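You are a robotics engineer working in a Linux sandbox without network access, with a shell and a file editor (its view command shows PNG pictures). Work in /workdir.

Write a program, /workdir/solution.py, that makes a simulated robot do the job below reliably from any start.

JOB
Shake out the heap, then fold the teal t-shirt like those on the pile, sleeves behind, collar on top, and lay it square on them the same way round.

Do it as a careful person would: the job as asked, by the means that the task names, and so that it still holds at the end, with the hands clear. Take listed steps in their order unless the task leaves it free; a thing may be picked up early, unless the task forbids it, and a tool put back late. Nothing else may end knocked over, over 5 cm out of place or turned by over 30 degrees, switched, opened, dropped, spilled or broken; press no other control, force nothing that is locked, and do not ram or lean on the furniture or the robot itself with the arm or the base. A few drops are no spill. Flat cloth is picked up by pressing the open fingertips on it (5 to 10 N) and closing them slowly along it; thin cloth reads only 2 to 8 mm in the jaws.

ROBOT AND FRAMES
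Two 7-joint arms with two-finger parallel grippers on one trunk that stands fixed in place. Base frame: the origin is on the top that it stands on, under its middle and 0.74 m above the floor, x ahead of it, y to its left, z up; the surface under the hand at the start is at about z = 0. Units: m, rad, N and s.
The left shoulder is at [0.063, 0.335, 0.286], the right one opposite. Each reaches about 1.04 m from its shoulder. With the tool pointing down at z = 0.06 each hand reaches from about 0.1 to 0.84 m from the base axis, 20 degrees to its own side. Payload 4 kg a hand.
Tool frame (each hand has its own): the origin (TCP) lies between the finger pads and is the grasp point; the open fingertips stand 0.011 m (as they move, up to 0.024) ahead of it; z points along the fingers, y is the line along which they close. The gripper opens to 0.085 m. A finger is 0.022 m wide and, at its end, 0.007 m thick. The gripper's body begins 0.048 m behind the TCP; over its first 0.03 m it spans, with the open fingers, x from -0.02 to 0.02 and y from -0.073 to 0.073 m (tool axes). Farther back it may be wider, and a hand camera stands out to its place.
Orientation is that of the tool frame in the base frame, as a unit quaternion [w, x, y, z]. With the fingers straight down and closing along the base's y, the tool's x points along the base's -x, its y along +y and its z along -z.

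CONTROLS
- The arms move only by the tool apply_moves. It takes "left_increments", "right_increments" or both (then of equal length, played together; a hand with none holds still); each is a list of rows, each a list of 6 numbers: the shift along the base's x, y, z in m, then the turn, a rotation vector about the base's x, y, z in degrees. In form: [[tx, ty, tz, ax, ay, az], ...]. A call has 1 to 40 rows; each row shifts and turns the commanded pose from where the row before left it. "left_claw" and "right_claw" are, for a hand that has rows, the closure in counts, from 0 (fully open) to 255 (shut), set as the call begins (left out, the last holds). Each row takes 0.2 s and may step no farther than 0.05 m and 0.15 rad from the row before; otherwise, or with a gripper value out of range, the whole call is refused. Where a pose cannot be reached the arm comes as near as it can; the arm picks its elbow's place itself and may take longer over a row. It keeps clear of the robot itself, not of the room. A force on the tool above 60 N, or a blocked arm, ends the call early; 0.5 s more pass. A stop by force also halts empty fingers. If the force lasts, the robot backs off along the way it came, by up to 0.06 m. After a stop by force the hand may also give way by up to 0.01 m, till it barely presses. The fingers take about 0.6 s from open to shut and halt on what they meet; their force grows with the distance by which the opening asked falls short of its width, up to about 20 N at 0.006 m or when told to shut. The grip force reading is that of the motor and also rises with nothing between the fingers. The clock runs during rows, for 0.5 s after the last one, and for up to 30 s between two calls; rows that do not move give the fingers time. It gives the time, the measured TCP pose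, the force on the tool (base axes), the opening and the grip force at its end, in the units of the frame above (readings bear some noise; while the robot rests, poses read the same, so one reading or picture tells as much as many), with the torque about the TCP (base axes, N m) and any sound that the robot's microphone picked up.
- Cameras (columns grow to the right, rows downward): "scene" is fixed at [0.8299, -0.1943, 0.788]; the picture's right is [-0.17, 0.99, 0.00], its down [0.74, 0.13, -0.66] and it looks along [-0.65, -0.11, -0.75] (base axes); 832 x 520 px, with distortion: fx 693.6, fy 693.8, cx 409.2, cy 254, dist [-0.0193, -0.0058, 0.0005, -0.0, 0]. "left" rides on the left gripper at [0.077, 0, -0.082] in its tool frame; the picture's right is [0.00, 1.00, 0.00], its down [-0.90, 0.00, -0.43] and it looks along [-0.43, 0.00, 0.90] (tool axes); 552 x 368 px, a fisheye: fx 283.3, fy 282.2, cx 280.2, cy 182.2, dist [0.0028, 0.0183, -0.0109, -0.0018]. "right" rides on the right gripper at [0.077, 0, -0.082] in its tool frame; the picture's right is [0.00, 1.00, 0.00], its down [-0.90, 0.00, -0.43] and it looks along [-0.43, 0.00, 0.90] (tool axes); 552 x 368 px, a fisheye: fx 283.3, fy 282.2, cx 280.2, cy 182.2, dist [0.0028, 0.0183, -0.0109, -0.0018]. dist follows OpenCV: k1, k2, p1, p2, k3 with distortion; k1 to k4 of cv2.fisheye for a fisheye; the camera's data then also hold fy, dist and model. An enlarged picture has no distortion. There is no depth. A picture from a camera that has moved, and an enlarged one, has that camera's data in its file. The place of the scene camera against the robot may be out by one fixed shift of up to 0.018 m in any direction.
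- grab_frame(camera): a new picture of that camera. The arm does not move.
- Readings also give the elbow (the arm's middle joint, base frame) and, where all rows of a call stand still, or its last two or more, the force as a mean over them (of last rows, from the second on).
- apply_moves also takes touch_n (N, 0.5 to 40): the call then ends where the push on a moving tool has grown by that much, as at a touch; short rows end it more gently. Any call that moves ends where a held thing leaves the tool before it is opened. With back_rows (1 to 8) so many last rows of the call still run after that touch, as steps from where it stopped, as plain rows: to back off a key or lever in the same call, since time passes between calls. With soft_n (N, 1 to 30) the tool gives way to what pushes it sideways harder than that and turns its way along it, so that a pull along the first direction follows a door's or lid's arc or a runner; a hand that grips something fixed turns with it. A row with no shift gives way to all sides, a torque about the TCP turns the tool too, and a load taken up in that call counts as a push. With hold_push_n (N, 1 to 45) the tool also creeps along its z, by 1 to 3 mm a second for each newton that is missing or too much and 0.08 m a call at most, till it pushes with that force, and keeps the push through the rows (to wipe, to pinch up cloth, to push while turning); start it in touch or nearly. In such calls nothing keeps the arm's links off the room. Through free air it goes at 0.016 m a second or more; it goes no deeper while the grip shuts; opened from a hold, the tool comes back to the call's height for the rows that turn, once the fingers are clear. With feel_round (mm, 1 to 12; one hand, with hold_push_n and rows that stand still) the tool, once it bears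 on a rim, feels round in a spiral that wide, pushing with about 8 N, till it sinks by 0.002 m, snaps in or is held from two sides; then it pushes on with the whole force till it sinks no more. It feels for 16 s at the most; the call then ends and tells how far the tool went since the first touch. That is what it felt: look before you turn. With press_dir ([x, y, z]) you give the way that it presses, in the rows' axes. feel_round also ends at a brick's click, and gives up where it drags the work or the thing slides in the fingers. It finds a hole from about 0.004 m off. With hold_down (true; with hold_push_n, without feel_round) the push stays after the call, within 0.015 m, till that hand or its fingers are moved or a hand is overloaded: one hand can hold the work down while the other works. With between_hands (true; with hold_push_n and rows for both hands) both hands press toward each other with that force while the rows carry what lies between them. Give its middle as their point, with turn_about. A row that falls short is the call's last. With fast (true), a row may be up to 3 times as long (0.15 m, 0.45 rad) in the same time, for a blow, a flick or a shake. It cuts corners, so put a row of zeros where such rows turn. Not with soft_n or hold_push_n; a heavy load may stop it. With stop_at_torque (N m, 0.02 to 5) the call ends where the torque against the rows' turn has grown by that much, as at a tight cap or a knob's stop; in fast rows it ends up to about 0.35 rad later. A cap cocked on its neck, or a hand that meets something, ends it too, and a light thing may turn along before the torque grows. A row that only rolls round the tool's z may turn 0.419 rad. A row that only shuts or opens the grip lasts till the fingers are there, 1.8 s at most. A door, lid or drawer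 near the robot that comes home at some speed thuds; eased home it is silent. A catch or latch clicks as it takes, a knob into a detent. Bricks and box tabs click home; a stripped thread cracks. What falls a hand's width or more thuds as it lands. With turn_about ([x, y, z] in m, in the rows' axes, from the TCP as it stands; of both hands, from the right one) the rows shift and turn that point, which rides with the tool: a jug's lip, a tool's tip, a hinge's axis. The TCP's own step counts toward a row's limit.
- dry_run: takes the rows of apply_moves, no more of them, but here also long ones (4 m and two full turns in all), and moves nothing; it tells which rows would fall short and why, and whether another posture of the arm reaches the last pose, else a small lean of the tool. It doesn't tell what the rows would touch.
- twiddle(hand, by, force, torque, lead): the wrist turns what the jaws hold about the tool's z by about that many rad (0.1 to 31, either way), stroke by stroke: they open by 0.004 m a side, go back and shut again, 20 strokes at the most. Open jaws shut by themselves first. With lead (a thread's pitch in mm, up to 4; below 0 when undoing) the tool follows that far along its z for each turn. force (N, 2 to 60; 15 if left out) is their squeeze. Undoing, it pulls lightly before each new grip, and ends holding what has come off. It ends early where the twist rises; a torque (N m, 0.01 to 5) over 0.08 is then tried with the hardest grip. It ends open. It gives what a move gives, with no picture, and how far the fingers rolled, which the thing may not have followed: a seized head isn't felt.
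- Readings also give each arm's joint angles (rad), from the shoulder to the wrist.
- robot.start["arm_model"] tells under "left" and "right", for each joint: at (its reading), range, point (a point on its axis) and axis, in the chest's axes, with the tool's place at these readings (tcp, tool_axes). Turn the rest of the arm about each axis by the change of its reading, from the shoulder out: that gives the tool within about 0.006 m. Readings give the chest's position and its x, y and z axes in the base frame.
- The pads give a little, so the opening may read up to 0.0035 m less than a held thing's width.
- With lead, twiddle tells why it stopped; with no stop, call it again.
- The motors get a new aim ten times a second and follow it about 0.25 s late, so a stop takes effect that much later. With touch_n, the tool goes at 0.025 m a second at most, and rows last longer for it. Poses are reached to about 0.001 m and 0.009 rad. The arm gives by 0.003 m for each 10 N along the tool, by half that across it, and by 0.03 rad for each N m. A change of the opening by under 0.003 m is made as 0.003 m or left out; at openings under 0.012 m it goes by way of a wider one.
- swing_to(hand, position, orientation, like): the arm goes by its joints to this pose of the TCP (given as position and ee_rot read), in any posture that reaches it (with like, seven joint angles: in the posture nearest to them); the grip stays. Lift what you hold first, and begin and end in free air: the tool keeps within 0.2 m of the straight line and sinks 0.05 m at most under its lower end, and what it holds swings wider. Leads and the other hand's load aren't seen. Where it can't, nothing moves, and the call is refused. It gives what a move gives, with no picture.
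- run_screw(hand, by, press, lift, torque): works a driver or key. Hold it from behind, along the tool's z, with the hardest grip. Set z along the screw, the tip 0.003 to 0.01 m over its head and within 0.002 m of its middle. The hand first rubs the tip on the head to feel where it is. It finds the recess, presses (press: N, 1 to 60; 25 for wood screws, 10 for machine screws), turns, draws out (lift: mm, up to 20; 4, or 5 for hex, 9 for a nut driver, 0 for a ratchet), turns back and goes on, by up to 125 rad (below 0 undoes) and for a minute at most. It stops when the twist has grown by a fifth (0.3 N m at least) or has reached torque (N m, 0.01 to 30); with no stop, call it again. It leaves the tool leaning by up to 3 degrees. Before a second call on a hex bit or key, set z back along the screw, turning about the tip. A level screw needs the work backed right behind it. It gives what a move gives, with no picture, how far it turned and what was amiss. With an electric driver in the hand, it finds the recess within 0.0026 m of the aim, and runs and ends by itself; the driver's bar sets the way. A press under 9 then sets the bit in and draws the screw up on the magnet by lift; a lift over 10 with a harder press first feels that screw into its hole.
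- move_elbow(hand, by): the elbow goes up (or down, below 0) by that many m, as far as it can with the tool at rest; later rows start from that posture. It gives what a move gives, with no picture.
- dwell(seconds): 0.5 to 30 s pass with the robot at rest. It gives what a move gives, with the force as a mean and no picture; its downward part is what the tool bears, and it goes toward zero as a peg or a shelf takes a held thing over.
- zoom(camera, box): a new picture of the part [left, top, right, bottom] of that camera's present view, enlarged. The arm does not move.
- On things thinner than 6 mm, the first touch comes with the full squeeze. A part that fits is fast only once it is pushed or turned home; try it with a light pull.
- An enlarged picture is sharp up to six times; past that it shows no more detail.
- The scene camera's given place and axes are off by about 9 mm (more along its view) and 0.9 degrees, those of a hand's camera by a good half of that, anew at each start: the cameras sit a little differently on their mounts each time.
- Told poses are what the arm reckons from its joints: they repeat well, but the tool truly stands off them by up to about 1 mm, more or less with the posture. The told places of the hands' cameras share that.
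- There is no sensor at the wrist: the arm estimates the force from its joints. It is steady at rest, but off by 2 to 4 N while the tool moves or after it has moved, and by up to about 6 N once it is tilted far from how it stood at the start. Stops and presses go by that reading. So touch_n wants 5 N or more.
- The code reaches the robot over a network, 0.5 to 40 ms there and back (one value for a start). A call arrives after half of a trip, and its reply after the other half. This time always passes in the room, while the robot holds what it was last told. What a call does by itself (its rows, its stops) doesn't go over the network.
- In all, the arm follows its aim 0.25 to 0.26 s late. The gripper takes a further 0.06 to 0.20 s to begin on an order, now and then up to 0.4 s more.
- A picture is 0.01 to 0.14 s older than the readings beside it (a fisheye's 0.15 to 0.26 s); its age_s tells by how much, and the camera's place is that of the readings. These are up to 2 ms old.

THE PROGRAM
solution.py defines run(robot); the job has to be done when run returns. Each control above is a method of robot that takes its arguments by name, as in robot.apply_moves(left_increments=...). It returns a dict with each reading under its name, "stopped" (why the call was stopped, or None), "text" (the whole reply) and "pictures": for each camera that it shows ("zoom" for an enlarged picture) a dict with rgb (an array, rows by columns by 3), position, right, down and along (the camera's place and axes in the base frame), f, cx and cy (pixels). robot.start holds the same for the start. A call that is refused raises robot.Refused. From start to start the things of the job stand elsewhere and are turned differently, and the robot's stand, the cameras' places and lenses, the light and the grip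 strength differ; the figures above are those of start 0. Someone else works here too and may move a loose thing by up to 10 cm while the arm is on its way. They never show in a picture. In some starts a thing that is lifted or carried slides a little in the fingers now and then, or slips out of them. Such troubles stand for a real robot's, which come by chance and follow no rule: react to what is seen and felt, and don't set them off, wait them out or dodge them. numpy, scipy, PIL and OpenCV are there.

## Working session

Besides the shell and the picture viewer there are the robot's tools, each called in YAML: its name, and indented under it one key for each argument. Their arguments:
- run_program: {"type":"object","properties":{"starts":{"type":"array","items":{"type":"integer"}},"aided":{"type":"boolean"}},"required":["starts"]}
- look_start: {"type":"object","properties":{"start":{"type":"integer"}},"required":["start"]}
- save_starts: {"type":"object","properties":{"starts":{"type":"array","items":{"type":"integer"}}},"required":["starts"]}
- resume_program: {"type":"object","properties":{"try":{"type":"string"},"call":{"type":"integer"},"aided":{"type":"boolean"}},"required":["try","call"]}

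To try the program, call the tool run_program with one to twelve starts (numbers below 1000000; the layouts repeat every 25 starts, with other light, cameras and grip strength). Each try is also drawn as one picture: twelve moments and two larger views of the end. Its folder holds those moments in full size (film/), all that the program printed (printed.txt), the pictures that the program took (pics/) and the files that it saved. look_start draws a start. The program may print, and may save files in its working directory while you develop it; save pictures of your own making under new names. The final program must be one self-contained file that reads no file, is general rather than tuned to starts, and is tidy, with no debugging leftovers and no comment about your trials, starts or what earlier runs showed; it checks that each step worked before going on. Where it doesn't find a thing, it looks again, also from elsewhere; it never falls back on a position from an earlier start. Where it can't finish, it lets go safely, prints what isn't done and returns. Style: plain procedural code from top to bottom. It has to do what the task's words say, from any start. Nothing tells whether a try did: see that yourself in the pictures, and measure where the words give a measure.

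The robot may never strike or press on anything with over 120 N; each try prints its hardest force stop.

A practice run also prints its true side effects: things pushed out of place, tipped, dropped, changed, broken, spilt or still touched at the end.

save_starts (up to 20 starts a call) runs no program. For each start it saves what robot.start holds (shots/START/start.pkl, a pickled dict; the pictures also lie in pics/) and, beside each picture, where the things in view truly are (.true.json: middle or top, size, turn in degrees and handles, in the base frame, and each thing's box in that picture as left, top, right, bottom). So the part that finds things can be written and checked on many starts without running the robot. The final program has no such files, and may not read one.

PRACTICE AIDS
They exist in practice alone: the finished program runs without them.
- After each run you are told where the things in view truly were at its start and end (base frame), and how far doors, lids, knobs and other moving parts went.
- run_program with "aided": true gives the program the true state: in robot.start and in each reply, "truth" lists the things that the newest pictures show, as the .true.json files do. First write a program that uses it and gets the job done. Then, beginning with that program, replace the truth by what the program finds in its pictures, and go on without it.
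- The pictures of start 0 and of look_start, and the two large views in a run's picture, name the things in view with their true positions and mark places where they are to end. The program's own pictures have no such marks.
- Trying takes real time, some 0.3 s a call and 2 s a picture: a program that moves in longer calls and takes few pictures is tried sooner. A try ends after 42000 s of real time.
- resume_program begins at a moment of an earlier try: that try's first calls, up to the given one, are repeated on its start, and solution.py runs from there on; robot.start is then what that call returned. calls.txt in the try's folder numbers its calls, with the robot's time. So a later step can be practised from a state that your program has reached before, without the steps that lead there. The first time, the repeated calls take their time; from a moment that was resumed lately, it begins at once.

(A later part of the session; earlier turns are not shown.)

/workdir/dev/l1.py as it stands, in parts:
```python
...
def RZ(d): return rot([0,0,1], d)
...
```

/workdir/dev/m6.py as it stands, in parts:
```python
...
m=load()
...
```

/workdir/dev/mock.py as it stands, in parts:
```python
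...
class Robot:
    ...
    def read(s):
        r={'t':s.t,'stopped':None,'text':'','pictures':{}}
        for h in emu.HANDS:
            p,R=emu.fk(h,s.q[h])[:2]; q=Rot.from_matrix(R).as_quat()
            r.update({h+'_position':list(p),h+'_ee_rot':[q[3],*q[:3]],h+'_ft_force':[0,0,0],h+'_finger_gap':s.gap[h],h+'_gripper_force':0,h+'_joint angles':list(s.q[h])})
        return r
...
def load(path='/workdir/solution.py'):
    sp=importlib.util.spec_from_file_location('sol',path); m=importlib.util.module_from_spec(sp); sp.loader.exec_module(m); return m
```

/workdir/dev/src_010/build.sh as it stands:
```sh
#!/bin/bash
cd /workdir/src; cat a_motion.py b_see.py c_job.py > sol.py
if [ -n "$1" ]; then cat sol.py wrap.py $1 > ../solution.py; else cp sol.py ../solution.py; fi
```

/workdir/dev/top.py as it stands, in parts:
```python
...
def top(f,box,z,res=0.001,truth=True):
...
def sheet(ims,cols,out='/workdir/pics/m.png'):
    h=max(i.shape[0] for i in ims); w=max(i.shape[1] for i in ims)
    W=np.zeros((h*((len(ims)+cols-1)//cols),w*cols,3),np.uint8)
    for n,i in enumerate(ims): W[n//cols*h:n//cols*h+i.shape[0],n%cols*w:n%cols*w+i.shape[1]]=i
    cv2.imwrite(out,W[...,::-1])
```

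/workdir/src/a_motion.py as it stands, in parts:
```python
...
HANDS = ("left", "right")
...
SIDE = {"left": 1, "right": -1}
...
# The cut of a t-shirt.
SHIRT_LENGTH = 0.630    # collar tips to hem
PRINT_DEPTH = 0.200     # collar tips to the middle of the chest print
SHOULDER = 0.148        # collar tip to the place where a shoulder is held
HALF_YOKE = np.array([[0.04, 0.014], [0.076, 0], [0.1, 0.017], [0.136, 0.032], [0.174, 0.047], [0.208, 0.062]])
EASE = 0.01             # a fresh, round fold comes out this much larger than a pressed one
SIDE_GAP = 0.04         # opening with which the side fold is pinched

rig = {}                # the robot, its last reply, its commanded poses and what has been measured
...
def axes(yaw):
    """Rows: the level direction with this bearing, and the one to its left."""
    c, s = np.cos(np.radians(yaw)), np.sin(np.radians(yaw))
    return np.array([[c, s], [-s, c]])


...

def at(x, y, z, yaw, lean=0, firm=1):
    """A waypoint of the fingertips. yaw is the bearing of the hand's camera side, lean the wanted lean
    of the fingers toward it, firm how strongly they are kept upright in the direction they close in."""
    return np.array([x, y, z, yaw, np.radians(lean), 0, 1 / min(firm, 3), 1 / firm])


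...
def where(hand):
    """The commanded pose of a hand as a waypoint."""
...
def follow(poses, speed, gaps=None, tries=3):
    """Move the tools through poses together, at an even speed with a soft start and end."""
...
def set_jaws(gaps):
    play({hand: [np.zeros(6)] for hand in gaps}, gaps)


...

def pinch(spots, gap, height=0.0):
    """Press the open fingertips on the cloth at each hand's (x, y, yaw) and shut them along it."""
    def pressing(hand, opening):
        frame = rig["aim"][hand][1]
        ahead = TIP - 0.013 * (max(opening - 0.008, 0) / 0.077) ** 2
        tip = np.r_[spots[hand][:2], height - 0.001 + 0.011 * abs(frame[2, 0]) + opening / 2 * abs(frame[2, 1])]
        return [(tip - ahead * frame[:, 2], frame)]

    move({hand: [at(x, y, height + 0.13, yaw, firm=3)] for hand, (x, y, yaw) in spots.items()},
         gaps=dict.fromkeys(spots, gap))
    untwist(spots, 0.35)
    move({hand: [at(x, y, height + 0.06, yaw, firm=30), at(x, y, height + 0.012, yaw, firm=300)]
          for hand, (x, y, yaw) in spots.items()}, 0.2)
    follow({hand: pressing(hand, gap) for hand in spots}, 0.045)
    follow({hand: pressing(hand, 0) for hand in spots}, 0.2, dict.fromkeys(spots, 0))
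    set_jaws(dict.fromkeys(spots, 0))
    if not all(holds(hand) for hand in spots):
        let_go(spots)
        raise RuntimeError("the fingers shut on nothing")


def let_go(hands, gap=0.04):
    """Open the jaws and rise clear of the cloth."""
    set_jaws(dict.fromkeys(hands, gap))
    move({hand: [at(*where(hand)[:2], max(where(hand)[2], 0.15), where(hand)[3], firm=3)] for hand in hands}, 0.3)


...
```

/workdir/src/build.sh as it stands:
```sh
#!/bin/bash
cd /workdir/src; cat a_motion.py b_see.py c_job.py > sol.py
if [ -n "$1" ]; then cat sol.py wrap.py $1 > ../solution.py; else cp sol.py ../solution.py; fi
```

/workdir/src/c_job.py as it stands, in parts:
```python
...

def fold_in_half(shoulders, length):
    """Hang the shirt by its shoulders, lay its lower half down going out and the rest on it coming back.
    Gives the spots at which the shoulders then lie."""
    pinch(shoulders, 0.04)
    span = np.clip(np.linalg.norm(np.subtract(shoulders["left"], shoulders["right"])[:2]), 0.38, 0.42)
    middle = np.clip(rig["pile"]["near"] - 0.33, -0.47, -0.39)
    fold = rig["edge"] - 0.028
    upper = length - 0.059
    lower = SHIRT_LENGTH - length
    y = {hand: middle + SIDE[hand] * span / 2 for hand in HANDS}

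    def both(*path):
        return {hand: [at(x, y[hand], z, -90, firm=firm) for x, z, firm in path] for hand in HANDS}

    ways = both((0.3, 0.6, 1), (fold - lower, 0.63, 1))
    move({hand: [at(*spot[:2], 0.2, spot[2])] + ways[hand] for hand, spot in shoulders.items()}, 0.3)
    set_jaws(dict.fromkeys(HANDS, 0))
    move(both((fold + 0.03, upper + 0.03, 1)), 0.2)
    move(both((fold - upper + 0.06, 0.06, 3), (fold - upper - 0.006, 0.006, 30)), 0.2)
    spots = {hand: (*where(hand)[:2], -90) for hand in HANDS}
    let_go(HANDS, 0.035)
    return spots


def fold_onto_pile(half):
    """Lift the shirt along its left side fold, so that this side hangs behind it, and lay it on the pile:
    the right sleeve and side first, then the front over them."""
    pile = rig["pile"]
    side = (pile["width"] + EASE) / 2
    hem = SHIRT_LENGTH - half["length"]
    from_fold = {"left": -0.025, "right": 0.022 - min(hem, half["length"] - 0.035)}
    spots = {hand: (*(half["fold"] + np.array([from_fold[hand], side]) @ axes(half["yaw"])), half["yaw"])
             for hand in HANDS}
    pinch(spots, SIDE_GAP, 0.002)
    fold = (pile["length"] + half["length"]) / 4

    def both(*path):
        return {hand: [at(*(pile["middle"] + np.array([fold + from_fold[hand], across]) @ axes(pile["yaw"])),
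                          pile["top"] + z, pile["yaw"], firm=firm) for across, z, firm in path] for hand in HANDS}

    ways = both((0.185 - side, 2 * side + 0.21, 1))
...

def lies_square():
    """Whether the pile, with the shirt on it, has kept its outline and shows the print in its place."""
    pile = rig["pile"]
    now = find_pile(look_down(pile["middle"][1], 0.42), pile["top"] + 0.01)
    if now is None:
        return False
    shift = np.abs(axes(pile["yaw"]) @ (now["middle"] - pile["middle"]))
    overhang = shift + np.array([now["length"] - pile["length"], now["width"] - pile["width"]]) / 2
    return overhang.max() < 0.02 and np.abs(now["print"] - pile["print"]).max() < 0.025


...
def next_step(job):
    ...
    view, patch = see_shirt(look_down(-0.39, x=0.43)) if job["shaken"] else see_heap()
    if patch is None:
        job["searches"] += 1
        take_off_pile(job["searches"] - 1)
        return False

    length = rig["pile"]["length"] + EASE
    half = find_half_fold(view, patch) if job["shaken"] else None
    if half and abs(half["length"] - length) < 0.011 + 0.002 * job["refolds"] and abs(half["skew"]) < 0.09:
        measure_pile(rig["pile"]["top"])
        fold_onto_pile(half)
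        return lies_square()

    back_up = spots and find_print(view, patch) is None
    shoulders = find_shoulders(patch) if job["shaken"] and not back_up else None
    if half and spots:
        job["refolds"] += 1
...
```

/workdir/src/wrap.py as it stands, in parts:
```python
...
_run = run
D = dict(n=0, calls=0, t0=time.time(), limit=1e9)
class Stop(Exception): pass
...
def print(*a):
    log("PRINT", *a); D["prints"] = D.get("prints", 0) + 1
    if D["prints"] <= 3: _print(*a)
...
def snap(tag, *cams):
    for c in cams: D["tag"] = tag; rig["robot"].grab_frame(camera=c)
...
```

```bash
cd /workdir/src; python3 - <<'E'
import re
s=open('a_motion.py').read()
s=s.replace('''def at(x, y, z, yaw, lean=0, firm=1):
    """A waypoint of the fingertips. yaw is the bearing of the hand's camera side, lean the wanted lean
    of the fingers toward it, firm how strongly they are kept upright in the direction they close in."""
    return np.array([x, y, z, yaw, np.radians(lean), 0, 1 / min(firm, 3), 1 / firm])''','''def at(x, y, z, yaw, lean=0, firm=1, tilt=0):
    """A waypoint of the fingertips. yaw is the bearing of the hand's camera side, lean the wanted lean of
    the fingers toward it, tilt that to its right, and firm how strongly they are kept to the tilt."""
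    return np.array([x, y, z, yaw, np.radians(lean), np.radians(tilt), 1 / min(firm, 3), 1 / firm])''')
s=s.replace("SHIRT_LENGTH = 0.630 ","SHIRT_LENGTH = 0.652 ")
s=s.replace("HALF_YOKE =","SLOPE = 23              # degrees by which a shoulder falls away from the collar\nHALF_YOKE =")
s=s.replace("def pinch(spots, gap, height=0.0):","def pinch(spots, gap, height=0.0, stages=1):")
s=s.replace('''    follow({hand: pressing(hand, 0) for hand in spots}, 0.2, dict.fromkeys(spots, 0))
''','''    for opening in np.linspace(gap, 0, stages + 1)[1:]:
        follow({hand: pressing(hand, opening) for hand in spots}, 0.2, dict.fromkeys(spots, opening))
''')
s=s.replace("SIDE_GAP = 0.04 ","STAGES = 1\nSIDE_GAP = 0.04 ")
open('a_motion.py','w').write(s)
s=open('c_job.py').read()
a=s.index("def fold_in_half"); b=s.index("def lies_square")
s=s[:a]+'''def fold_in_half(shoulders, length):
    """Hang the shirt by its shoulders, lay its lower half down going out and the rest on it coming back.
    Gives the spots at which the shoulders then lie."""
    pinch(shoulders, 0.04)
    span = np.clip(np.linalg.norm(np.subtract(shoulders["left"], shoulders["right"])[:2]), 0.38, 0.42)
    middle = np.clip(rig["pile"]["near"] - 0.33, -0.47, -0.39)
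    fold = rig["edge"] - 0.028
    upper = length - 0.059
    lower = SHIRT_LENGTH - length
    y = {hand: middle + SIDE[hand] * span / 2 for hand in HANDS}

    def hanging(*path):
        return {hand: [at(x, y[hand], z, -90, SIDE[hand] * SLOPE, 3, -25) for x, z in path] for hand in HANDS}

    def lying(*path):
        return {hand: [at(x, y[hand], z, -90 - SIDE[hand] * SLOPE, firm=firm) for x, z, firm in path] for hand in HANDS}

    ways = hanging((0.32, 0.6), (fold - lower + 0.022, 0.63))
    move({hand: [at(*spot[:2], 0.2, spot[2])] + ways[hand] for hand, spot in shoulders.items()}, 0.3)
    set_jaws(dict.fromkeys(HANDS, 0))
    move(hanging((fold + 0.03, upper + 0.03)), 0.2)
    move(lying((fold - upper + 0.06, 0.06, 3), (fold - upper - 0.006, 0.006, 30)), 0.2)
    spots = {hand: where(hand)[[0, 1, 3]] for hand in HANDS}
    let_go(HANDS, 0.035)
    return spots


def fold_onto_pile(half):
    """Lift the shirt along its left side fold, so that this side hangs behind it, and lay it on the pile:
    the right sleeve and side first, then the front over them."""
    pile = rig["pile"]
    side = (pile["width"] + EASE) / 2
    ridge = SIDE_GAP / 2
    front = 2 * side - ridge
    hem = SHIRT_LENGTH - half["length"]
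    from_fold = {"left": -0.025, "right": 0.022 - min(hem, half["length"] - 0.035)}
    spots = {hand: (*(half["fold"] + np.array([from_fold[hand], side]) @ axes(half["yaw"])), half["yaw"])
             for hand in HANDS}
    pinch(spots, SIDE_GAP, 0.002, STAGES)
    fold = (pile["length"] + half["length"]) / 4

    def both(*path):
        return {hand: [at(*(pile["middle"] + np.array([fold + from_fold[hand], across]) @ axes(pile["yaw"])),
                          pile["top"] + z, pile["yaw"], firm=firm) for across, z, firm in path] for hand in HANDS}

    ways = both((0.185 - side, front + 0.23, 1))
    move({hand: [at(x, y - 0.05, 0.2, yaw), at(x, y, 0.52, yaw)] + ways[hand] for hand, (x, y, yaw) in spots.items()},
         0.24)
    set_jaws(dict.fromkeys(HANDS, 0))
    move(both((-side - 0.022, front + 0.016, 1)), 0.18)
    move(both((-side - 0.012, front - 0.01, 1), (side - ridge - 0.052, 0.06, 3), (side - ridge + 0.003, 0.014, 30)), 0.18)
    set_jaws(dict.fromkeys(HANDS, 0.03))
    move(both((side + 0.01, 0.03, 3)), 0.1)
    let_go(HANDS, 0.03)


'''+s[b:]
s=s.replace('abs(half["length"] - length) < 0.011 + 0.002 * job["refolds"] and abs(half["skew"]) < 0.09','abs(half["length"] - length) < 0.02 and abs(half["skew"]) < 0.13')
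open('c_job.py','w').write(s)
E
cat > x1.py <<'E'
def experiment(robot):
    global SIDE_GAP, STAGES, move, stand_clear, shake, lies_square, pinch
    _shake, _sq, _pinch = shake, lies_square, pinch
    def lies_square(): _sq(); return True
    def shake(hand):
        D["shakes"] = D.get("shakes", 0) + 1
        if D["shakes"] > 1: raise Stop()
        _shake(hand)
    def pinch(*a):
        _pinch(*a)
        if inspect.stack(0)[1].function == "fold_onto_pile": snap("pinched", "right")
    D["limit"] = 215
    k = D["start"] // 25 % 4
    SIDE_GAP, STAGES = [(0.04, 1), (0.06, 1), (0.06, 4), (0.08, 1)][k]
    _move = move
    def move(ways, speed=0.45, gaps=None):
        _move(ways, speed, gaps)
        who = inspect.stack(0)[1].function
        if who in ("fold_in_half", "fold_onto_pile"): snap(who, "right")
    def stand_clear():
        if "edge" not in rig or any(map(holds, HANDS)): return
        p = rig["pile"]; m = p["middle"]
        _move({"right": [at(m[0], m[1] - 0.22, 0.07, 90, 40)]}); snap("side", "right")
    _run(robot)
E
./build.sh x1.py; cd ../dev; cat m6.py; python3 m6.py 50 | tail -30
```

```text
from mock import *
import inspect
from l1 import ortho, teal
st=int(sys.argv[1]); d=f'/tmp/m_start{st}'; os.makedirs(d,exist_ok=True); os.chdir(d); os.system('rm -f *')
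m=load()
def tex(f,z):
    d=pickle.load(open('/workdir/runs/'+f,'rb')); p=d[0] if isinstance(d,tuple) else d
    return ortho(p,-0.1,0.75,-0.9,0.7,z)
pile=tex('004_start0/p001_left_.pkl',0.039); pm=cv2.morphologyEx((teal(pile)>0.05).astype(np.uint8),cv2.MORPH_CLOSE,np.ones((25,25))); pm[:,:420]=0
def table(f):
    t=tex(f,0.004); k=cv2.morphologyEx((teal(t)>0.05).astype(np.uint8),cv2.MORPH_CLOSE,np.ones((3,3))); k[:,415:]=0
    k=cv2.drawContours(k*0,[max(cv2.findContours(k,0,1)[0],key=cv2.contourArea)],0,1,-1)
    o=np.zeros_like(t); o[:]=(200,195,180); o[334:]=(110,100,90); o[k>0]=t[k>0]; return o
TX={'heap':table('004_start0/p005_right_.pkl'),'diag':table('007_start5/p005_right_diag.pkl'),'tip':np.roll(table('007_start5/p001_right_tip.pkl'),-40,1),'z':np.roll(table('009_start5/p006_right_z.pkl'),15,0)}
TX['z'][334:]=(110,100,90); TX['z'][290:325]=TX['z'][280:315].copy()
rng=np.random.default_rng(st); mount=np.r_[rng.normal(0,0.003,3),rng.normal(0,0.006,3)]; print('true mount',mount.round(4))
state=['heap']
def pics(s,cam):
    if cam=='scene': return s.start['pictures']['scene'],None
    p=dict(s.start['pictures'][cam]); t,R=s.cmd[cam]; a=np.radians(25.5)
    F=np.array([[0,1,0],[-np.cos(a),0,-np.sin(a)],[-np.sin(a),0,np.cos(a)]])@R.T
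    p.update(position=t+R@[0.077,0,-0.082],right=F[0],down=F[1],along=F[2])
    u,v=np.meshgrid((np.arange(552)-p['cx'])/p['f'],(np.arange(368)-p['cy'])/p['fy']); r=np.hypot(u,v)+1e-9
    th=np.linspace(0,1.3,200); th=np.interp(r,th*np.polyval(np.r_[p['dist'][::-1],1],th**2),th)
    ray=np.stack([u/r*np.sin(th),v/r*np.sin(th),np.cos(th)],-1)@Rot.from_rotvec(mount[3:]).as_matrix().T@F; o=p['position']+mount[:3]@F
    def hit(T,z):
        k=(z-o[2])/np.minimum(ray[...,2],-1e-3); q=o+ray*k[...,None]
        return cv2.remap(T,((q[...,1]+0.9)/0.002).astype('f4'),((q[...,0]+0.1)/0.002).astype('f4'),cv2.INTER_LINEAR,borderValue=(90,90,90) if T.ndim==3 else 0)
    names=[x.function for x in inspect.stack(0)]
    if 'fold_in_half' in names: state[0]='z'
    if 'take_lowest_corner' in names: state[0]='diag'
    im=hit(TX['tip' if 'take_lowest_corner' in names else state[0]],0.002); k=hit(pm,0.039)>0; im[k]=hit(pile,0.039)[k]; p['rgb']=im
    return p,None
r=Robot(st%25,None,pics); m.run(r)
os.system('grep -E "\\->|mount" log.txt | cut -c1-230')
 54 t=106.6 rows  1 gap 0.029 over 0.00 back 0.00 [ 0.52 -0.25  0.03] [ 0.26 -0.26  0.03] [ 1.   1.3  0.3  0.5 -0.2  1.3 -0.9] [ 0.2  0.6 -0.1  2.5  0.   0.3 -0.3] 
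 55 t=111.3 rows 21 gap 0.035 over 0.00 back -0.13 [0.5  0.18 0.53] [0.25 0.16 0.53] [ 1.   1.3  0.4  0.7 -0.3  1.9 -0.9]  -> find_pile {'middle': [0.3703, 0.1316], 'yaw': 2.7152, 'length': 0.336, 'width': 0.2606, 'top': 0.04, 'print': [[0.3866, 0.0942], [0.3855, 0.169]], 'near': -0.006}
  -> true_up_camera 0.0395
  -> find_pile {'middle': [0.3666, 0.1252], 'yaw': 2.6119, 'length': 0.3352, 'width': 0.2601, 'top': 0.0395, 'print': [[0.3835, 0.0879], [0.3821, 0.1626]], 'near': -0.012}
  -> find_table_edge 0.568
  -> find_pile {'middle': [0.3667, 0.125], 'yaw': 2.8482, 'length': 0.3348, 'width': 0.2599, 'top': 0.0395, 'print': [[0.3834, 0.0878], [0.382, 0.1626]], 'near': -0.012}
  -> find_tip [0.23, -0.214]
  -> grip_on_tip [0.2492, -0.2252, 130]
  -> grip_on_tip [0.4748, -0.2636, 100]
  -> take_lowest_corner 0.72
  -> find_pile {'middle': [0.3666, 0.1251], 'yaw': 3.0146, 'length': 0.3364, 'width': 0.2606, 'top': 0.0395, 'print': [[0.3835, 0.088], [0.3821, 0.1626]], 'near': -0.0136}
  -> find_half_fold None
  -> find_shoulders {'left': [0.1908, -0.1251, -23.4549], 'right': [0.4658, -0.4269, -74.722]}
  -> find_pile {'middle': [0.3669, 0.1253], 'yaw': 2.6467, 'length': 0.3359, 'width': 0.2606, 'top': 0.0395, 'print': [[0.3835, 0.0879], [0.3821, 0.1625]], 'near': -0.0131}
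  -> find_half_fold {'fold': [0.5456, -0.3872], 'yaw': 0.8401, 'length': 0.3408, 'skew': -0.0334}
  -> find_pile {'middle': [0.3669, 0.1253], 'yaw': 2.6429, 'length': 0.3356, 'width': 0.2606, 'top': 0.0395, 'print': [[0.3836, 0.0879], [0.3822, 0.1625]], 'near': -0.012}
  -> find_pile {'middle': [0.3676, 0.1252], 'yaw': 2.8385, 'length': 0.3289, 'width': 0.2561, 'top': 0.0495, 'print': [[0.3842, 0.0885], [0.3828, 0.1617]], 'near': -0.01}
  -> lies_square True
mount [ 0.002 -0.001  0.002 -0.007  0.01  -0.001]
 [ 1.   0.5 -0.9  2.5  0.5  1.9 -1.3] 
 56 t=112.0 rows  1 gap 0.035 over 0.00 back 0.00 [0.5  0.18 0.53] [0.25 0.16 0.53] [ 0.5  0.3  0.4  0.7 -0.2  1.9 -0.3] [ 1.   0.5 -0.8  0.5  0.5  1.9 -1.3] 
 57 t=114.5 rows 10 gap 0.040 over 0.00 back 0.00 [ 0.52 -0.02  0.32] [ 0.26 -0.04  0.32] [ 0.8  0.6  0.4  1.  -0.2  1.9 -0.6] [ 0.9  0.5 -0.9  1.7  0.5  1.9 -1.4] 
 58 t=117.4 rows 12 gap 0.026 over 0.00 back 0.00 [0.51 0.24 0.08] [0.25 0.23 0.08] [ 0.8  0.6  0.3  1.8 -0.2  1.5 -0.6] [ 0.9  1.  -0.9  1.7  0.5  1.2 -1.5] 
 59 t=118.1 rows  1 gap 0.027 over 0.00 back 0.00 [0.51 0.24 0.08] [0.25 0.23 0.08] [ 0.4  0.6  0.3  1.8 -0.2  0.7 -0. ] [ 0.9  1.  -0.7  1.2  0.5  1.1 -1.5] 
 60 t=119.2 rows  3 gap 0.027 over 0.00 back 0.00 [0.5  0.28 0.09] [0.25 0.26 0.09] [ 0.3  0.6  0.3  1.9 -0.2  0.7  0.1] [ 0.9  1.  -0.7  1.2  0.5  1.2 -1.5] 
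 61 t=119.9 rows  1 gap 0.028 over 0.00 back 0.00 [0.5  0.28 0.09] [0.25 0.26 0.09] [ 0.3  0.6  0.3  1.9 -0.2  0.7  0.1] [ 0.9  1.  -0.7  1.1  0.5  1.2 -1.5] 
 62 t=120.8 rows  2 gap 0.025 over 0.00 back 0.00 [0.5  0.28 0.17] [0.25 0.26 0.17] [ 0.3  0.5  0.3  1.8 -0.2  0.9  0. ] [ 0.9  1.  -0.7  1.   0.5  1.3 -1.5] 
 63 t=122.3 rows  5 gap 0.016 over 0.00 back 0.00 [0.44 0.44 0.32] [0.35 0.13 0.44] [ 0.3  0.4  0.4  1.8 -0.2  1.4  0.4] [ 0.9  0.9 -0.7  1.   0.5  1.9 -1.4] <<<<
 64 t=124.7 rows  7 gap 0.170 over 0.00 back -0.00 [0.44 0.44 0.32] [ 0.37 -0.11  0.09] [0. 0. 0. 0. 0. 0. 0.] [ 0.7  0.9 -1.1  2.3  0.8  1.7 -1.2] 
The shirt lies folded on the pile.
```

```bash
cd /workdir/dev; python3 m6.py 50 2>&1 | grep -E "^ *(3[6-9]|4[0-9]|5[0-4]) " | cut -c1-200; python3 -c "print([ (s, s%25, s//25%4) for s in (200,204,211,229,233,238,255,262,270,276,285,297)])"
```

```text
 36 t= 81.0 rows  2 gap 0.122 over 0.00 back 0.00 [ 0.19 -0.13  0.02] [ 0.47 -0.43  0.02] [ 1.3  0.8 -0.   1.8  0.   0.6 -0.9] [-0.2  0.7  0.1  2.  -0.2  0.5 -0.9] 
 37 t= 81.7 rows  1 gap 0.122 over 0.00 back 0.00 [ 0.19 -0.13  0.02] [ 0.47 -0.43  0.02] [ 1.3  0.8 -0.   1.8  0.   0.6 -0.9] [-0.2  0.7  0.1  2.  -0.2  0.5 -0.9] 
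 38 t= 82.4 rows  1 gap 0.122 over 0.00 back 0.00 [ 0.19 -0.13  0.02] [ 0.47 -0.43  0.02] [ 1.3  0.8 -0.   1.8  0.   0.6 -0.9] [-0.2  0.7  0.1  2.  -0.2  0.5 -0.9] 
 39 t= 85.7 rows 14 gap 0.104 over 0.00 back -0.04 [ 0.25 -0.18  0.65] [ 0.24 -0.59  0.65] [ 1.4  0.7 -0.1  1.7  0.4  1.8 -1. ] [-0.8  0.6  0.5  2.  -0.6  1.9 -0.9] 
 40 t= 86.4 rows  1 gap 0.127 over 0.00 back -0.04 [ 0.25 -0.18  0.65] [ 0.24 -0.59  0.65] [ 1.4  0.4 -0.1  0.5  0.4  1.8  0.3] [-0.8 -0.1  0.5  1.  -0.5  1.9 -0.4] 
 41 t= 89.5 rows 13 gap 0.131 over 0.00 back -0.04 [ 0.56 -0.18  0.34] [ 0.56 -0.6   0.34] [ 1.3  0.6 -0.1  1.2  0.4  1.7  0.7] [-0.8  0.5  0.5  1.3 -0.7  1.8 -0.6] 
 42 t= 92.4 rows 12 gap 0.102 over 0.00 back -0.00 [ 0.25 -0.19  0.03] [ 0.25 -0.59  0.03] [ 1.1  0.9 -0.2  1.5  0.2  0.9  0.8] [-0.8  0.6  0.3  2.3 -0.7  1.4 -0.5] 
 43 t= 93.1 rows  1 gap 0.102 over 0.00 back -0.00 [ 0.25 -0.19  0.03] [ 0.25 -0.59  0.03] [ 1.1  0.9 -0.2  1.5  0.2  0.8  0.6] [-0.8  0.6  0.2  2.3 -0.4  0.4  0.2] 
 44 t= 94.2 rows  3 gap 0.091 over 0.00 back -0.00 [ 0.25 -0.19  0.17] [ 0.25 -0.59  0.17] [ 1.1  0.8 -0.2  1.4  0.2  1.1  0.7] [-0.7  0.5  0.5  2.2 -0.3  0.8  0.1] 
 45 t= 95.9 rows  6 gap 0.120 over 0.00 back -0.00 [0.38 0.1  0.32] [ 0.43 -0.39  0.48] [ 1.1  0.6 -0.2  1.6  0.1  1.4  0.6] [-0.5  0.2  0.4  2.1 -0.1  1.8  0.2] 
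 46 t= 98.3 rows  7 gap 0.133 over 0.00 back 0.00 [0.44 0.44 0.32] [0.35 0.13 0.44] [ 0.7  0.2  0.6  1.7 -0.1  1.4  0.4] [ 1.   0.5 -0.4  1.3  0.4  1.8 -1.2] 
 47 t=101.1 rows  9 gap 0.093 over 0.00 back 0.00 [ 0.52 -0.25  0.16] [ 0.26 -0.26  0.16] [ 1.   1.1  0.5  1.7 -0.3  1.4 -0.8] [ 0.9  0.5 -0.4  2.4  0.3  1.7 -1.2] 
 48 t=102.2 rows  3 gap 0.029 over 0.00 back 0.00 [ 0.52 -0.25  0.04] [ 0.26 -0.26  0.04] [ 1.   1.3  0.3  0.5 -0.2  1.4 -0.9] [ 0.2  0.5 -0.1  2.5  0.   0.6 -0.3] 
 49 t=103.1 rows  2 gap 0.030 over 0.00 back 0.00 [ 0.52 -0.25  0.02] [ 0.26 -0.26  0.02] [ 1.   1.3  0.3  0.5 -0.2  1.3 -0.9] [ 0.2  0.6 -0.1  2.5  0.   0.3 -0.3] 
 50 t=103.8 rows  1 gap 0.030 over 0.00 back 0.00 [ 0.52 -0.25  0.02] [ 0.26 -0.26  0.02] [ 1.   1.3  0.3  0.5 -0.2  1.3 -0.9] [ 0.2  0.6 -0.1  2.5  0.   0.2 -0.3] 
 51 t=104.5 rows  1 gap 0.029 over 0.00 back 0.00 [ 0.52 -0.25  0.03] [ 0.26 -0.26  0.03] [ 1.   1.3  0.3  0.5 -0.2  1.3 -0.9] [ 0.2  0.6 -0.1  2.5  0.   0.3 -0.3] 
 52 t=105.2 rows  1 gap 0.029 over 0.00 back 0.00 [ 0.52 -0.25  0.03] [ 0.26 -0.26  0.03] [ 1.   1.3  0.3  0.5 -0.2  1.3 -0.9] [ 0.2  0.6 -0.1  2.5  0.   0.3 -0.3] 
 53 t=105.9 rows  1 gap 0.029 over 0.00 back 0.00 [ 0.52 -0.25  0.03] [ 0.26 -0.26  0.03] [ 1.   1.3  0.3  0.5 -0.2  1.3 -0.9] [ 0.2  0.6 -0.1  2.5  0.   0.3 -0.3] 
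 54 t=106.6 rows  1 gap 0.029 over 0.00 back 0.00 [ 0.52 -0.25  0.03] [ 0.26 -0.26  0.03] [ 1.   1.3  0.3  0.5 -0.2  1.3 -0.9] [ 0.2  0.6 -0.1  2.5  0.   0.3 -0.3] 
[(200, 0, 0), (204, 4, 0), (211, 11, 0), (229, 4, 1), (233, 8, 1), (238, 13, 1), (255, 5, 2), (262, 12, 2), (270, 20, 2), (276, 1, 3), (285, 10, 3), (297, 22, 3)]
```

run_program:
  starts: [200,204,211,229,233,238,255,262,270,276,285,297]
  aided: true

```text
start 200: the program ran to its end; ended at 156 s after 93 calls; force stops 0; side effects: none; picture: runs/015_start200/film.png
truly, at the start (base frame, m): teal t-shirt middle [0.36, -0.294, 0.041], its own corners (two of the hem, then the upper outer ends) [[0.347, -0.199, 0.009], [0.382, -0.302, 0.001], [0.253, -0.208, 0.008], [0.424, -0.218, 0.001]], the middle of its top edge [0.325, -0.4, 0.004], 12% lying open; folded teal t-shirt middle [0.367, 0.128, 0.029], turned 93.0 degrees; folded teal t-shirt middle [0.352, 0.12, 0.009], turned 90.0 degrees
truly, at the end (base frame, m): teal t-shirt middle [0.446, 0.12, 0.044], its own corners (two of the hem, then the upper outer ends) [[0.456, 0.218, 0.041], [0.59, 0.036, -0.12], [0.346, 0.075, 0.049], [0.335, 0.162, 0.04]], the middle of its top edge [0.199, 0.107, 0.042], 32% lying open; folded teal t-shirt middle [0.352, 0.12, 0.009], turned 90.0 degrees; folded teal t-shirt middle [0.367, 0.128, 0.029], turned 93.0 degrees
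The shirt lies folded on the pile.

start 204: the program ran to its end; ended at 156 s after 93 calls; force stops 0; side effects: none; picture: runs/015_start204/film.png
truly, at the start (base frame, m): teal t-shirt middle [0.36, -0.294, 0.041], its own corners (two of the hem, then the upper outer ends) [[0.347, -0.199, 0.009], [0.382, -0.302, 0.001], [0.253, -0.208, 0.008], [0.424, -0.218, 0.001]], the middle of its top edge [0.325, -0.4, 0.004], 12% lying open; folded teal t-shirt middle [0.366, 0.117, 0.029], turned 91.0 degrees; folded teal t-shirt middle [0.349, 0.112, 0.009], turned 89.0 degrees
truly, at the end (base frame, m): teal t-shirt middle [0.418, 0.113, 0.055], its own corners (two of the hem, then the upper outer ends) [[0.534, 0.155, 0.043], [0.573, 0.046, 0.004], [0.345, 0.072, 0.068], [0.31, 0.133, 0.04]], the middle of its top edge [0.214, 0.096, 0.044], 28% lying open; folded teal t-shirt middle [0.349, 0.112, 0.009], turned 89.0 degrees; folded teal t-shirt middle [0.366, 0.117, 0.029], turned 91.0 degrees
The shirt lies folded on the pile.

start 211: the program ran to its end; ended at 155 s after 93 calls; force stops 0; side effects: none; picture: runs/015_start211/film.png
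truly, at the start (base frame, m): teal t-shirt middle [0.36, -0.294, 0.041], its own corners (two of the hem, then the upper outer ends) [[0.347, -0.199, 0.009], [0.382, -0.302, 0.001], [0.253, -0.208, 0.008], [0.424, -0.218, 0.001]], the middle of its top edge [0.325, -0.4, 0.004], 12% lying open; folded teal t-shirt middle [0.365, 0.14, 0.029], turned 94.0 degrees; folded teal t-shirt middle [0.35, 0.131, 0.009], turned 91.0 degrees
truly, at the end (base frame, m): teal t-shirt middle [0.392, 0.137, 0.055], its own corners (two of the hem, then the upper outer ends) [[0.323, 0.183, 0.041], [0.253, 0.189, 0.042], [0.353, 0.092, 0.055], [0.325, 0.165, 0.04]], the middle of its top edge [0.191, 0.132, 0.041], 29% lying open; folded teal t-shirt middle [0.35, 0.131, 0.009], turned 91.0 degrees; folded teal t-shirt middle [0.365, 0.14, 0.029], turned 94.0 degrees
The shirt lies folded on the pile.

start 229: the program ran to its end; ended at 176 s after 98 calls; force stops 0; side effects: none; picture: runs/015_start229/film.png
truly, at the start (base frame, m): teal t-shirt middle [0.36, -0.294, 0.041], its own corners (two of the hem, then the upper outer ends) [[0.347, -0.199, 0.009], [0.382, -0.302, 0.001], [0.253, -0.208, 0.008], [0.424, -0.218, 0.001]], the middle of its top edge [0.325, -0.4, 0.004], 12% lying open; folded teal t-shirt middle [0.366, 0.117, 0.029], turned 91.0 degrees; folded teal t-shirt middle [0.349, 0.112, 0.009], turned 89.0 degrees
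truly, at the end (base frame, m): teal t-shirt middle [0.377, 0.115, 0.052], its own corners (two of the hem, then the upper outer ends) [[0.255, 0.115, 0.041], [0.226, 0.22, 0.05], [0.345, 0.066, 0.055], [0.323, 0.163, 0.04]], the middle of its top edge [0.199, 0.122, 0.041], 28% lying open; folded teal t-shirt middle [0.349, 0.112, 0.009], turned 89.0 degrees; folded teal t-shirt middle [0.366, 0.117, 0.029], turned 91.0 degrees
The shirt lies folded on the pile.

start 233: the program ran to its end; ended at 153 s after 93 calls; force stops 0; side effects: none; picture: runs/015_start233/film.png
truly, at the start (base frame, m): teal t-shirt middle [0.36, -0.294, 0.041], its own corners (two of the hem, then the upper outer ends) [[0.347, -0.199, 0.009], [0.382, -0.302, 0.001], [0.253, -0.208, 0.008], [0.424, -0.218, 0.001]], the middle of its top edge [0.325, -0.4, 0.004], 12% lying open; folded teal t-shirt middle [0.366, 0.119, 0.029], turned 90.0 degrees; folded teal t-shirt middle [0.349, 0.115, 0.009], turned 88.0 degrees
truly, at the end (base frame, m): teal t-shirt middle [0.388, 0.123, 0.055], its own corners (two of the hem, then the upper outer ends) [[0.287, 0.131, 0.041], [0.273, 0.234, 0.048], [0.353, 0.075, 0.06], [0.324, 0.119, 0.04]], the middle of its top edge [0.204, 0.12, 0.041], 28% lying open; folded teal t-shirt middle [0.349, 0.115, 0.009], turned 88.0 degrees; folded teal t-shirt middle [0.366, 0.119, 0.029], turned 90.0 degrees
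The shirt lies folded on the pile.

start 238: the program ran to its end; ended at 154 s after 93 calls; force stops 0; side effects: none; picture: runs/015_start238/film.png
truly, at the start (base frame, m): teal t-shirt middle [0.36, -0.294, 0.041], its own corners (two of the hem, then the upper outer ends) [[0.347, -0.199, 0.009], [0.382, -0.302, 0.001], [0.253, -0.208, 0.008], [0.424, -0.218, 0.001]], the middle of its top edge [0.325, -0.4, 0.004], 12% lying open; folded teal t-shirt middle [0.362, 0.13, 0.029], turned 87.0 degrees; folded teal t-shirt middle [0.345, 0.13, 0.009], turned 85.0 degrees
truly, at the end (base frame, m): teal t-shirt middle [0.378, 0.125, 0.053], its own corners (two of the hem, then the upper outer ends) [[0.295, 0.164, 0.048], [0.252, 0.234, 0.058], [0.33, 0.086, 0.057], [0.321, 0.148, 0.04]], the middle of its top edge [0.187, 0.141, 0.041], 29% lying open; folded teal t-shirt middle [0.362, 0.13, 0.029], turned 87.0 degrees; folded teal t-shirt middle [0.345, 0.13, 0.009], turned 85.0 degrees
The shirt lies folded on the pile.

start 255: the program ran to its end; ended at 162 s after 96 calls; force stops 0; side effects: none; picture: runs/015_start255/film.png
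truly, at the start (base frame, m): teal t-shirt middle [0.36, -0.294, 0.041], its own corners (two of the hem, then the upper outer ends) [[0.347, -0.199, 0.009], [0.382, -0.302, 0.001], [0.253, -0.208, 0.008], [0.424, -0.218, 0.001]], the middle of its top edge [0.325, -0.4, 0.004], 12% lying open; folded teal t-shirt middle [0.37, 0.116, 0.029], turned 91.0 degrees; folded teal t-shirt middle [0.353, 0.112, 0.009], turned 88.0 degrees
truly, at the end (base frame, m): teal t-shirt middle [0.376, 0.117, 0.053], its own corners (two of the hem, then the upper outer ends) [[0.26, 0.137, 0.041], [0.236, 0.227, 0.056], [0.35, 0.079, 0.062], [0.322, 0.149, 0.041]], the middle of its top edge [0.188, 0.121, 0.042], 28% lying open; folded teal t-shirt middle [0.353, 0.112, 0.009], turned 88.0 degrees; folded teal t-shirt middle [0.37, 0.116, 0.029], turned 91.0 degrees
The shirt lies folded on the pile.

start 262: the program ran to its end; ended at 158 s after 95 calls; force stops 0; side effects: none; picture: runs/015_start262/film.png
truly, at the start (base frame, m): teal t-shirt middle [0.36, -0.294, 0.041], its own corners (two of the hem, then the upper outer ends) [[0.347, -0.199, 0.009], [0.382, -0.302, 0.001], [0.253, -0.208, 0.008], [0.424, -0.218, 0.001]], the middle of its top edge [0.325, -0.4, 0.004], 12% lying open; folded teal t-shirt middle [0.358, 0.091, 0.029], turned 96.0 degrees; folded teal t-shirt middle [0.344, 0.08, 0.009], turned 93.0 degrees
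truly, at the end (base frame, m): teal t-shirt middle [0.371, 0.091, 0.053], its own corners (two of the hem, then the upper outer ends) [[0.26, 0.095, 0.041], [0.251, 0.174, 0.05], [0.34, 0.038, 0.056], [0.313, 0.118, 0.04]], the middle of its top edge [0.186, 0.075, 0.041], 29% lying open; folded teal t-shirt middle [0.344, 0.08, 0.009], turned 93.0 degrees; folded teal t-shirt middle [0.358, 0.091, 0.029], turned 96.0 degrees
The shirt lies folded on the pile.

start 270: the program ran to its end; ended at 162 s after 95 calls; force stops 0; side effects: none; picture: runs/015_start270/film.png
truly, at the start (base frame, m): teal t-shirt middle [0.36, -0.294, 0.041], its own corners (two of the hem, then the upper outer ends) [[0.347, -0.199, 0.009], [0.382, -0.302, 0.001], [0.253, -0.208, 0.008], [0.424, -0.218, 0.001]], the middle of its top edge [0.325, -0.4, 0.004], 12% lying open; folded teal t-shirt middle [0.362, 0.11, 0.029], turned 94.0 degrees; folded teal t-shirt middle [0.346, 0.101, 0.009], turned 91.0 degrees
truly, at the end (base frame, m): teal t-shirt middle [0.374, 0.111, 0.053], its own corners (two of the hem, then the upper outer ends) [[0.264, 0.15, 0.041], [0.213, 0.197, 0.05], [0.34, 0.062, 0.056], [0.328, 0.14, 0.042]], the middle of its top edge [0.196, 0.098, 0.043], 28% lying open; folded teal t-shirt middle [0.346, 0.101, 0.009], turned 91.0 degrees; folded teal t-shirt middle [0.362, 0.11, 0.029], turned 94.0 degrees
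The shirt lies folded on the pile.

start 276: the program ran to its end; ended at 174 s after 97 calls; force stops 0; side effects: none; picture: runs/015_start276/film.png
truly, at the start (base frame, m): teal t-shirt middle [0.36, -0.294, 0.041], its own corners (two of the hem, then the upper outer ends) [[0.347, -0.199, 0.009], [0.382, -0.302, 0.001], [0.253, -0.208, 0.008], [0.424, -0.218, 0.001]], the middle of its top edge [0.325, -0.4, 0.004], 12% lying open; folded teal t-shirt middle [0.361, 0.111, 0.029], turned 91.0 degrees; folded teal t-shirt middle [0.344, 0.106, 0.009], turned 88.0 degrees
truly, at the end (base frame, m): teal t-shirt middle [0.375, 0.113, 0.053], its own corners (two of the hem, then the upper outer ends) [[0.283, 0.13, 0.041], [0.25, 0.216, 0.056], [0.337, 0.086, 0.065], [0.322, 0.117, 0.04]], the middle of its top edge [0.185, 0.107, 0.041], 29% lying open; folded teal t-shirt middle [0.344, 0.106, 0.009], turned 88.0 degrees; folded teal t-shirt middle [0.361, 0.111, 0.029], turned 91.0 degrees
The shirt lies folded on the pile.

start 285: the program ran to its end; ended at 159 s after 94 calls; force stops 0; side effects: none; picture: runs/015_start285/film.png
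truly, at the start (base frame, m): teal t-shirt middle [0.36, -0.294, 0.041], its own corners (two of the hem, then the upper outer ends) [[0.347, -0.199, 0.009], [0.382, -0.302, 0.001], [0.253, -0.208, 0.008], [0.424, -0.218, 0.001]], the middle of its top edge [0.325, -0.4, 0.004], 12% lying open; folded teal t-shirt middle [0.37, 0.115, 0.029], turned 91.0 degrees; folded teal t-shirt middle [0.353, 0.109, 0.009], turned 89.0 degrees
truly, at the end (base frame, m): teal t-shirt middle [0.389, 0.111, 0.054], its own corners (two of the hem, then the upper outer ends) [[0.279, 0.156, 0.043], [0.314, 0.227, 0.051], [0.356, 0.07, 0.058], [0.325, 0.127, 0.041]], the middle of its top edge [0.209, 0.108, 0.041], 28% lying open; folded teal t-shirt middle [0.353, 0.109, 0.009], turned 89.0 degrees; folded teal t-shirt middle [0.37, 0.115, 0.029], turned 91.0 degrees
The shirt lies folded on the pile.

start 297: the program ran to its end; ended at 159 s after 93 calls; force stops 0; side effects: none; picture: runs/015_start297/film.png
truly, at the start (base frame, m): teal t-shirt middle [0.36, -0.294, 0.041], its own corners (two of the hem, then the upper outer ends) [[0.347, -0.199, 0.009], [0.382, -0.302, 0.001], [0.253, -0.208, 0.008], [0.424, -0.218, 0.001]], the middle of its top edge [0.325, -0.4, 0.004], 12% lying open; folded teal t-shirt middle [0.361, 0.126, 0.029], turned 91.0 degrees; folded teal t-shirt middle [0.344, 0.121, 0.009], turned 89.0 degrees
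truly, at the end (base frame, m): teal t-shirt middle [0.373, 0.12, 0.054], its own corners (two of the hem, then the upper outer ends) [[0.272, 0.136, 0.044], [0.266, 0.227, 0.057], [0.331, 0.094, 0.066], [0.323, 0.109, 0.04]], the middle of its top edge [0.185, 0.108, 0.041], 29% lying open; folded teal t-shirt middle [0.344, 0.121, 0.009], turned 89.0 degrees; folded teal t-shirt middle [0.361, 0.126, 0.029], turned 91.0 degrees
The shirt lies folded on the pile.
```

```bash
cd /workdir; cat > dev/fin.py <<'E'
import sys,glob; sys.path.insert(0,'/workdir/dev')
from top import *
ims=[]
for d in sorted(sum([glob.glob('/workdir/runs/'+a+'*') for a in sys.argv[1:]],[])):
    f=sorted(glob.glob(d+'/p*lies_square.pkl'))
    if not f: continue
    p,T=pickle.load(open(f[-1],'rb')); y=0.12
    if T:
        s=[t for t in T if 'neck' in t][0]; P=max([t for t in T if 'size' in t and 'folded' in t['name']],key=lambda t:t['centre'][2]); y=P['centre'][1]
        R=RZ(P['yaw']-90)[:2,:2]; loc=lambda q:(np.array(q)[...,:2]-P['centre'][:2])@R
        print(d[-12:],'top',s['top_z'],'neck',loc(s['neck']),'corners',loc(s['corners']).ravel(),'hem',loc(s['own_corners'][:2]).ravel())
    ims.append(top(f[-1],(0.13,0.61,y-0.19,y+0.19),0.05,0.00125))
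sheet(ims,6)
E
python3 dev/fin.py 015; for r in runs/015*; do echo $r $(grep -E "half_fold \{|lies_square|!!|failed" $r/log.txt | grep -v "p0" | cut -c1-130| tr '\n' ' '); done
```

```text
015_start200 top 0.099 neck [-0.169 -0.012] corners [ 0.235 -0.131  0.177  0.124 -0.141  0.129 -0.149 -0.13 ] hem [ 0.094  0.085  0.218 -0.104]
015_start204 top 0.109 neck [-0.152 -0.018] corners [ 0.253 -0.083  0.189  0.133 -0.145  0.114 -0.134 -0.098] hem [ 0.169  0.035  0.206 -0.075]
015_start211 top 0.085 neck [-0.174  0.004] corners [ 0.188 -0.117  0.175  0.125 -0.146  0.135 -0.162 -0.137] hem [-0.039  0.046 -0.108  0.057]
015_start229 top 0.083 neck [-0.167  0.008] corners [ 0.166 -0.141  0.167  0.126 -0.153  0.141 -0.137 -0.15 ] hem [-0.111 -0.    -0.138  0.105]
015_start233 top 0.088 neck [-0.162  0.001] corners [ 0.18  -0.113  0.171  0.138 -0.148  0.134 -0.176 -0.072] hem [-0.079  0.012 -0.093  0.115]
015_start238 top 0.085 neck [-0.175  0.002] corners [ 0.172  0.129 -0.153  0.12  -0.157 -0.133  0.187 -0.121] hem [-0.069  0.03  -0.115  0.098]
015_start255 top 0.081 neck [-0.182  0.008] corners [ 0.161 -0.12   0.166  0.128 -0.16   0.14  -0.171 -0.127] hem [-0.11   0.023 -0.132  0.113]
015_start262 top 0.09 neck [-0.173  0.002] corners [ 0.135 -0.145  0.181  0.126 -0.146  0.145 -0.167 -0.134] hem [-0.097  0.014 -0.098  0.094]
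015_start270 top 0.078 neck [-0.166 -0.   ] corners [ 0.173 -0.126  0.167  0.131 -0.143  0.14  -0.156 -0.128] hem [-0.095  0.047 -0.143  0.097]
015_start276 top 0.081 neck [-0.176 -0.001] corners [ 0.176 -0.123  0.166  0.133 -0.155  0.129 -0.155 -0.138] hem [-0.078  0.02  -0.109  0.107]
015_start285 top 0.083 neck [-0.161 -0.004] corners [ 0.183 -0.12   0.162  0.131 -0.139  0.138 -0.148 -0.108] hem [-0.09   0.043 -0.054  0.113]
015_start297 top 0.088 neck [-0.176 -0.015] corners [ 0.166 -0.141  0.174  0.12  -0.16   0.119 -0.145 -0.15 ] hem [-0.089  0.012 -0.093  0.103]
runs/015_start200 -> find_half_fold {'fold': [0.5299, -0.3779], 'yaw': 1.6428, 'length': 0.3582, 'skew': -0.0342} [1611s t=150.8 c89] look_down<lies_square | l [0.44 0.44 0.324] F[1 0 0] g85.0/0 q[ 0.1 0.2 0.5 1.6 -0.1 1.4 0.4] | r [0.3 [1612s t=151.8 c90] dwell look_down<lies_square | l [0.44 0.44 0.324] F[1 0 0] g85.0/0 q[ 0.1 0.2 0.5 1.6 -0.1 1.4 0.4] | r -> lies_square False
runs/015_start204 -> find_half_fold {'fold': [0.5283, -0.3922], 'yaw': 0.157, 'length': 0.3635, 'skew': -0.0651} [1648s t=152.1 c89] look_down<lies_square | l [0.44 0.441 0.323] F[0 0 0] g85.3/0 q[ 0.1 0.2 0.5 1.6 -0.1 1.4 0.4] | r [0.3 [1648s t=153.1 c90] dwell look_down<lies_square | l [0.44 0.44 0.323] F[0 1 0] g85.3/0 q[ 0.1 0.2 0.5 1.6 -0.1 1.4 0.4] | r -> lies_square False
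runs/015_start211 -> find_half_fold {'fold': [0.5221, -0.4033], 'yaw': -1.6539, 'length': 0.3595, 'skew': -0.0547} [1832s t=151.0 c89] look_down<lies_square | l [0.439 0.44 0.324] F[2 0 1] g85.2/0 q[ 0.1 0.2 0.5 1.6 -0.1 1.4 0.4] | r [0.3 [1832s t=152.0 c90] dwell look_down<lies_square | l [0.44 0.44 0.324] F[2 0 1] g85.2/0 q[ 0.1 0.2 0.5 1.6 -0.1 1.4 0.4] | r -> lies_square True
runs/015_start229 -> find_half_fold {'fold': [0.5242, -0.4131], 'yaw': -2.6686, 'length': 0.3521, 'skew': -0.0883} !! refused swing_to it found no way there; nothing moved [1780s t=162.1 c92] look_down<lies_square | l [0.441 0.44 0.324] F[-1 -1 0] g84.6/0 q[ 0.1 0.2 0.5 1.6 -0.1 1.4 0.4] | r [ [1781s t=163.1 c93] dwell look_down<lies_square | l [0.44 0.44 0.324] F[ 0 0 -1] g84.6/0 q[ 0.1 0.2 0.5 1.6 -0.1 1.4 0.4] -> lies_square True
runs/015_start233 -> find_half_fold {'fold': [0.5181, -0.3906], 'yaw': 0.1986, 'length': 0.3569, 'skew': -0.0408} [1736s t=148.3 c89] look_down<lies_square | l [0.441 0.44 0.323] F[-2 1 0] g84.8/0 q[ 0.1 0.2 0.5 1.6 -0.1 1.4 0.4] | r [ [1737s t=149.3 c90] dwell look_down<lies_square | l [0.44 0.44 0.324] F[-1 2 0] g85.2/0 q[ 0.1 0.2 0.5 1.6 -0.1 1.4 0.4] -> lies_square True
runs/015_start238 -> find_half_fold {'fold': [0.528, -0.3953], 'yaw': -0.1266, 'length': 0.3682, 'skew': -0.0431} [1726s t=150.0 c89] look_down<lies_square | l [0.439 0.44 0.325] F[1 2 0] g85.1/0 q[ 0.1 0.2 0.5 1.6 -0.1 1.4 0.4] | r [0.3 [1727s t=151.0 c90] dwell look_down<lies_square | l [0.439 0.44 0.325] F[0 2 0] g85.1/0 q[ 0.1 0.2 0.5 1.6 -0.1 1.4 0.4] | r -> lies_square True
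runs/015_start255 -> find_half_fold {'fold': [0.5302, -0.413], 'yaw': -2.3587, 'length': 0.3627, 'skew': -0.0949} [1841s t=157.8 c92] look_down<lies_square | l [0.439 0.44 0.324] F[ 0 -1 0] g85.1/0 q[ 0.1 0.2 0.5 1.6 -0.1 1.4 0.4] | r [ [1842s t=158.8 c93] dwell look_down<lies_square | l [0.439 0.44 0.324] F[ 0 -1 0] g85.1/0 q[ 0.1 0.2 0.5 1.6 -0.1 1.4 0.4] -> lies_square True
runs/015_start262 -> find_half_fold {'fold': [0.5197, -0.3875], 'yaw': 0.9395, 'length': 0.3599, 'skew': 0.0091} [1838s t=154.1 c91] look_down<lies_square | l [0.44 0.44 0.324] F[ 2 0 -1] g85.1/0 q[ 0.1 0.2 0.5 1.6 -0.1 1.4 0.4] | r [ [1838s t=155.2 c92] dwell look_down<lies_square | l [0.44 0.44 0.324] F[ 1 0 -1] g85.1/0 q[ 0.1 0.2 0.5 1.6 -0.1 1.4 0.4] -> lies_square True
runs/015_start270 -> find_half_fold {'fold': [0.5188, -0.4091], 'yaw': -2.3295, 'length': 0.3553, 'skew': -0.0796} [1831s t=157.7 c91] look_down<lies_square | l [0.44 0.44 0.324] F[-3 -2 -1] g85.3/0 q[ 0.1 0.2 0.5 1.6 -0.1 1.4 0.4] | r [ [1831s t=158.7 c92] dwell look_down<lies_square | l [0.44 0.44 0.324] F[-3 -2 -1] g85.3/0 q[ 0.1 0.2 0.5 1.6 -0.1 1.4 0.4] -> lies_square True
runs/015_start276 -> find_half_fold {'fold': [0.5307, -0.3921], 'yaw': 0.2578, 'length': 0.371, 'skew': -0.0524} [1804s t=165.0 c92] look_down<lies_square | l [0.44 0.441 0.325] F[-1 0 0] g85.1/0 q[ 0.1 0.2 0.5 1.6 -0.1 1.4 0.4] | r [ [1805s t=166.0 c93] dwell look_down<lies_square | l [0.44 0.441 0.325] F[-1 0 0] g85.1/0 q[ 0.1 0.2 0.5 1.6 -0.1 1.4 0.4] -> lies_square True
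runs/015_start285 -> find_half_fold {'fold': [0.5172, -0.397], 'yaw': -0.129, 'length': 0.3495, 'skew': -0.0708} [1850s t=155.3 c90] look_down<lies_square | l [0.439 0.441 0.324] F[ 0 -1 0] g85.1/0 q[ 0.1 0.2 0.5 1.6 -0.1 1.4 0.4] | r [ [1851s t=156.3 c91] dwell look_down<lies_square | l [0.44 0.441 0.324] F[ 0 -1 0] g85.1/0 q[ 0.1 0.2 0.5 1.6 -0.1 1.4 0.4] -> lies_square True
runs/015_start297 -> find_half_fold {'fold': [0.5325, -0.3924], 'yaw': 0.4312, 'length': 0.3759, 'skew': -0.0552} [1834s t=154.6 c89] look_down<lies_square | l [0.44 0.44 0.324] F[ 0 0 -1] g84.7/0 q[ 0.1 0.2 0.5 1.6 -0.1 1.4 0.4] | r [ [1834s t=155.6 c90] dwell look_down<lies_square | l [0.44 0.44 0.324] F[ 0 0 -1] g84.7/0 q[ 0.1 0.2 0.5 1.6 -0.1 1.4 0.4] -> lies_square True
```

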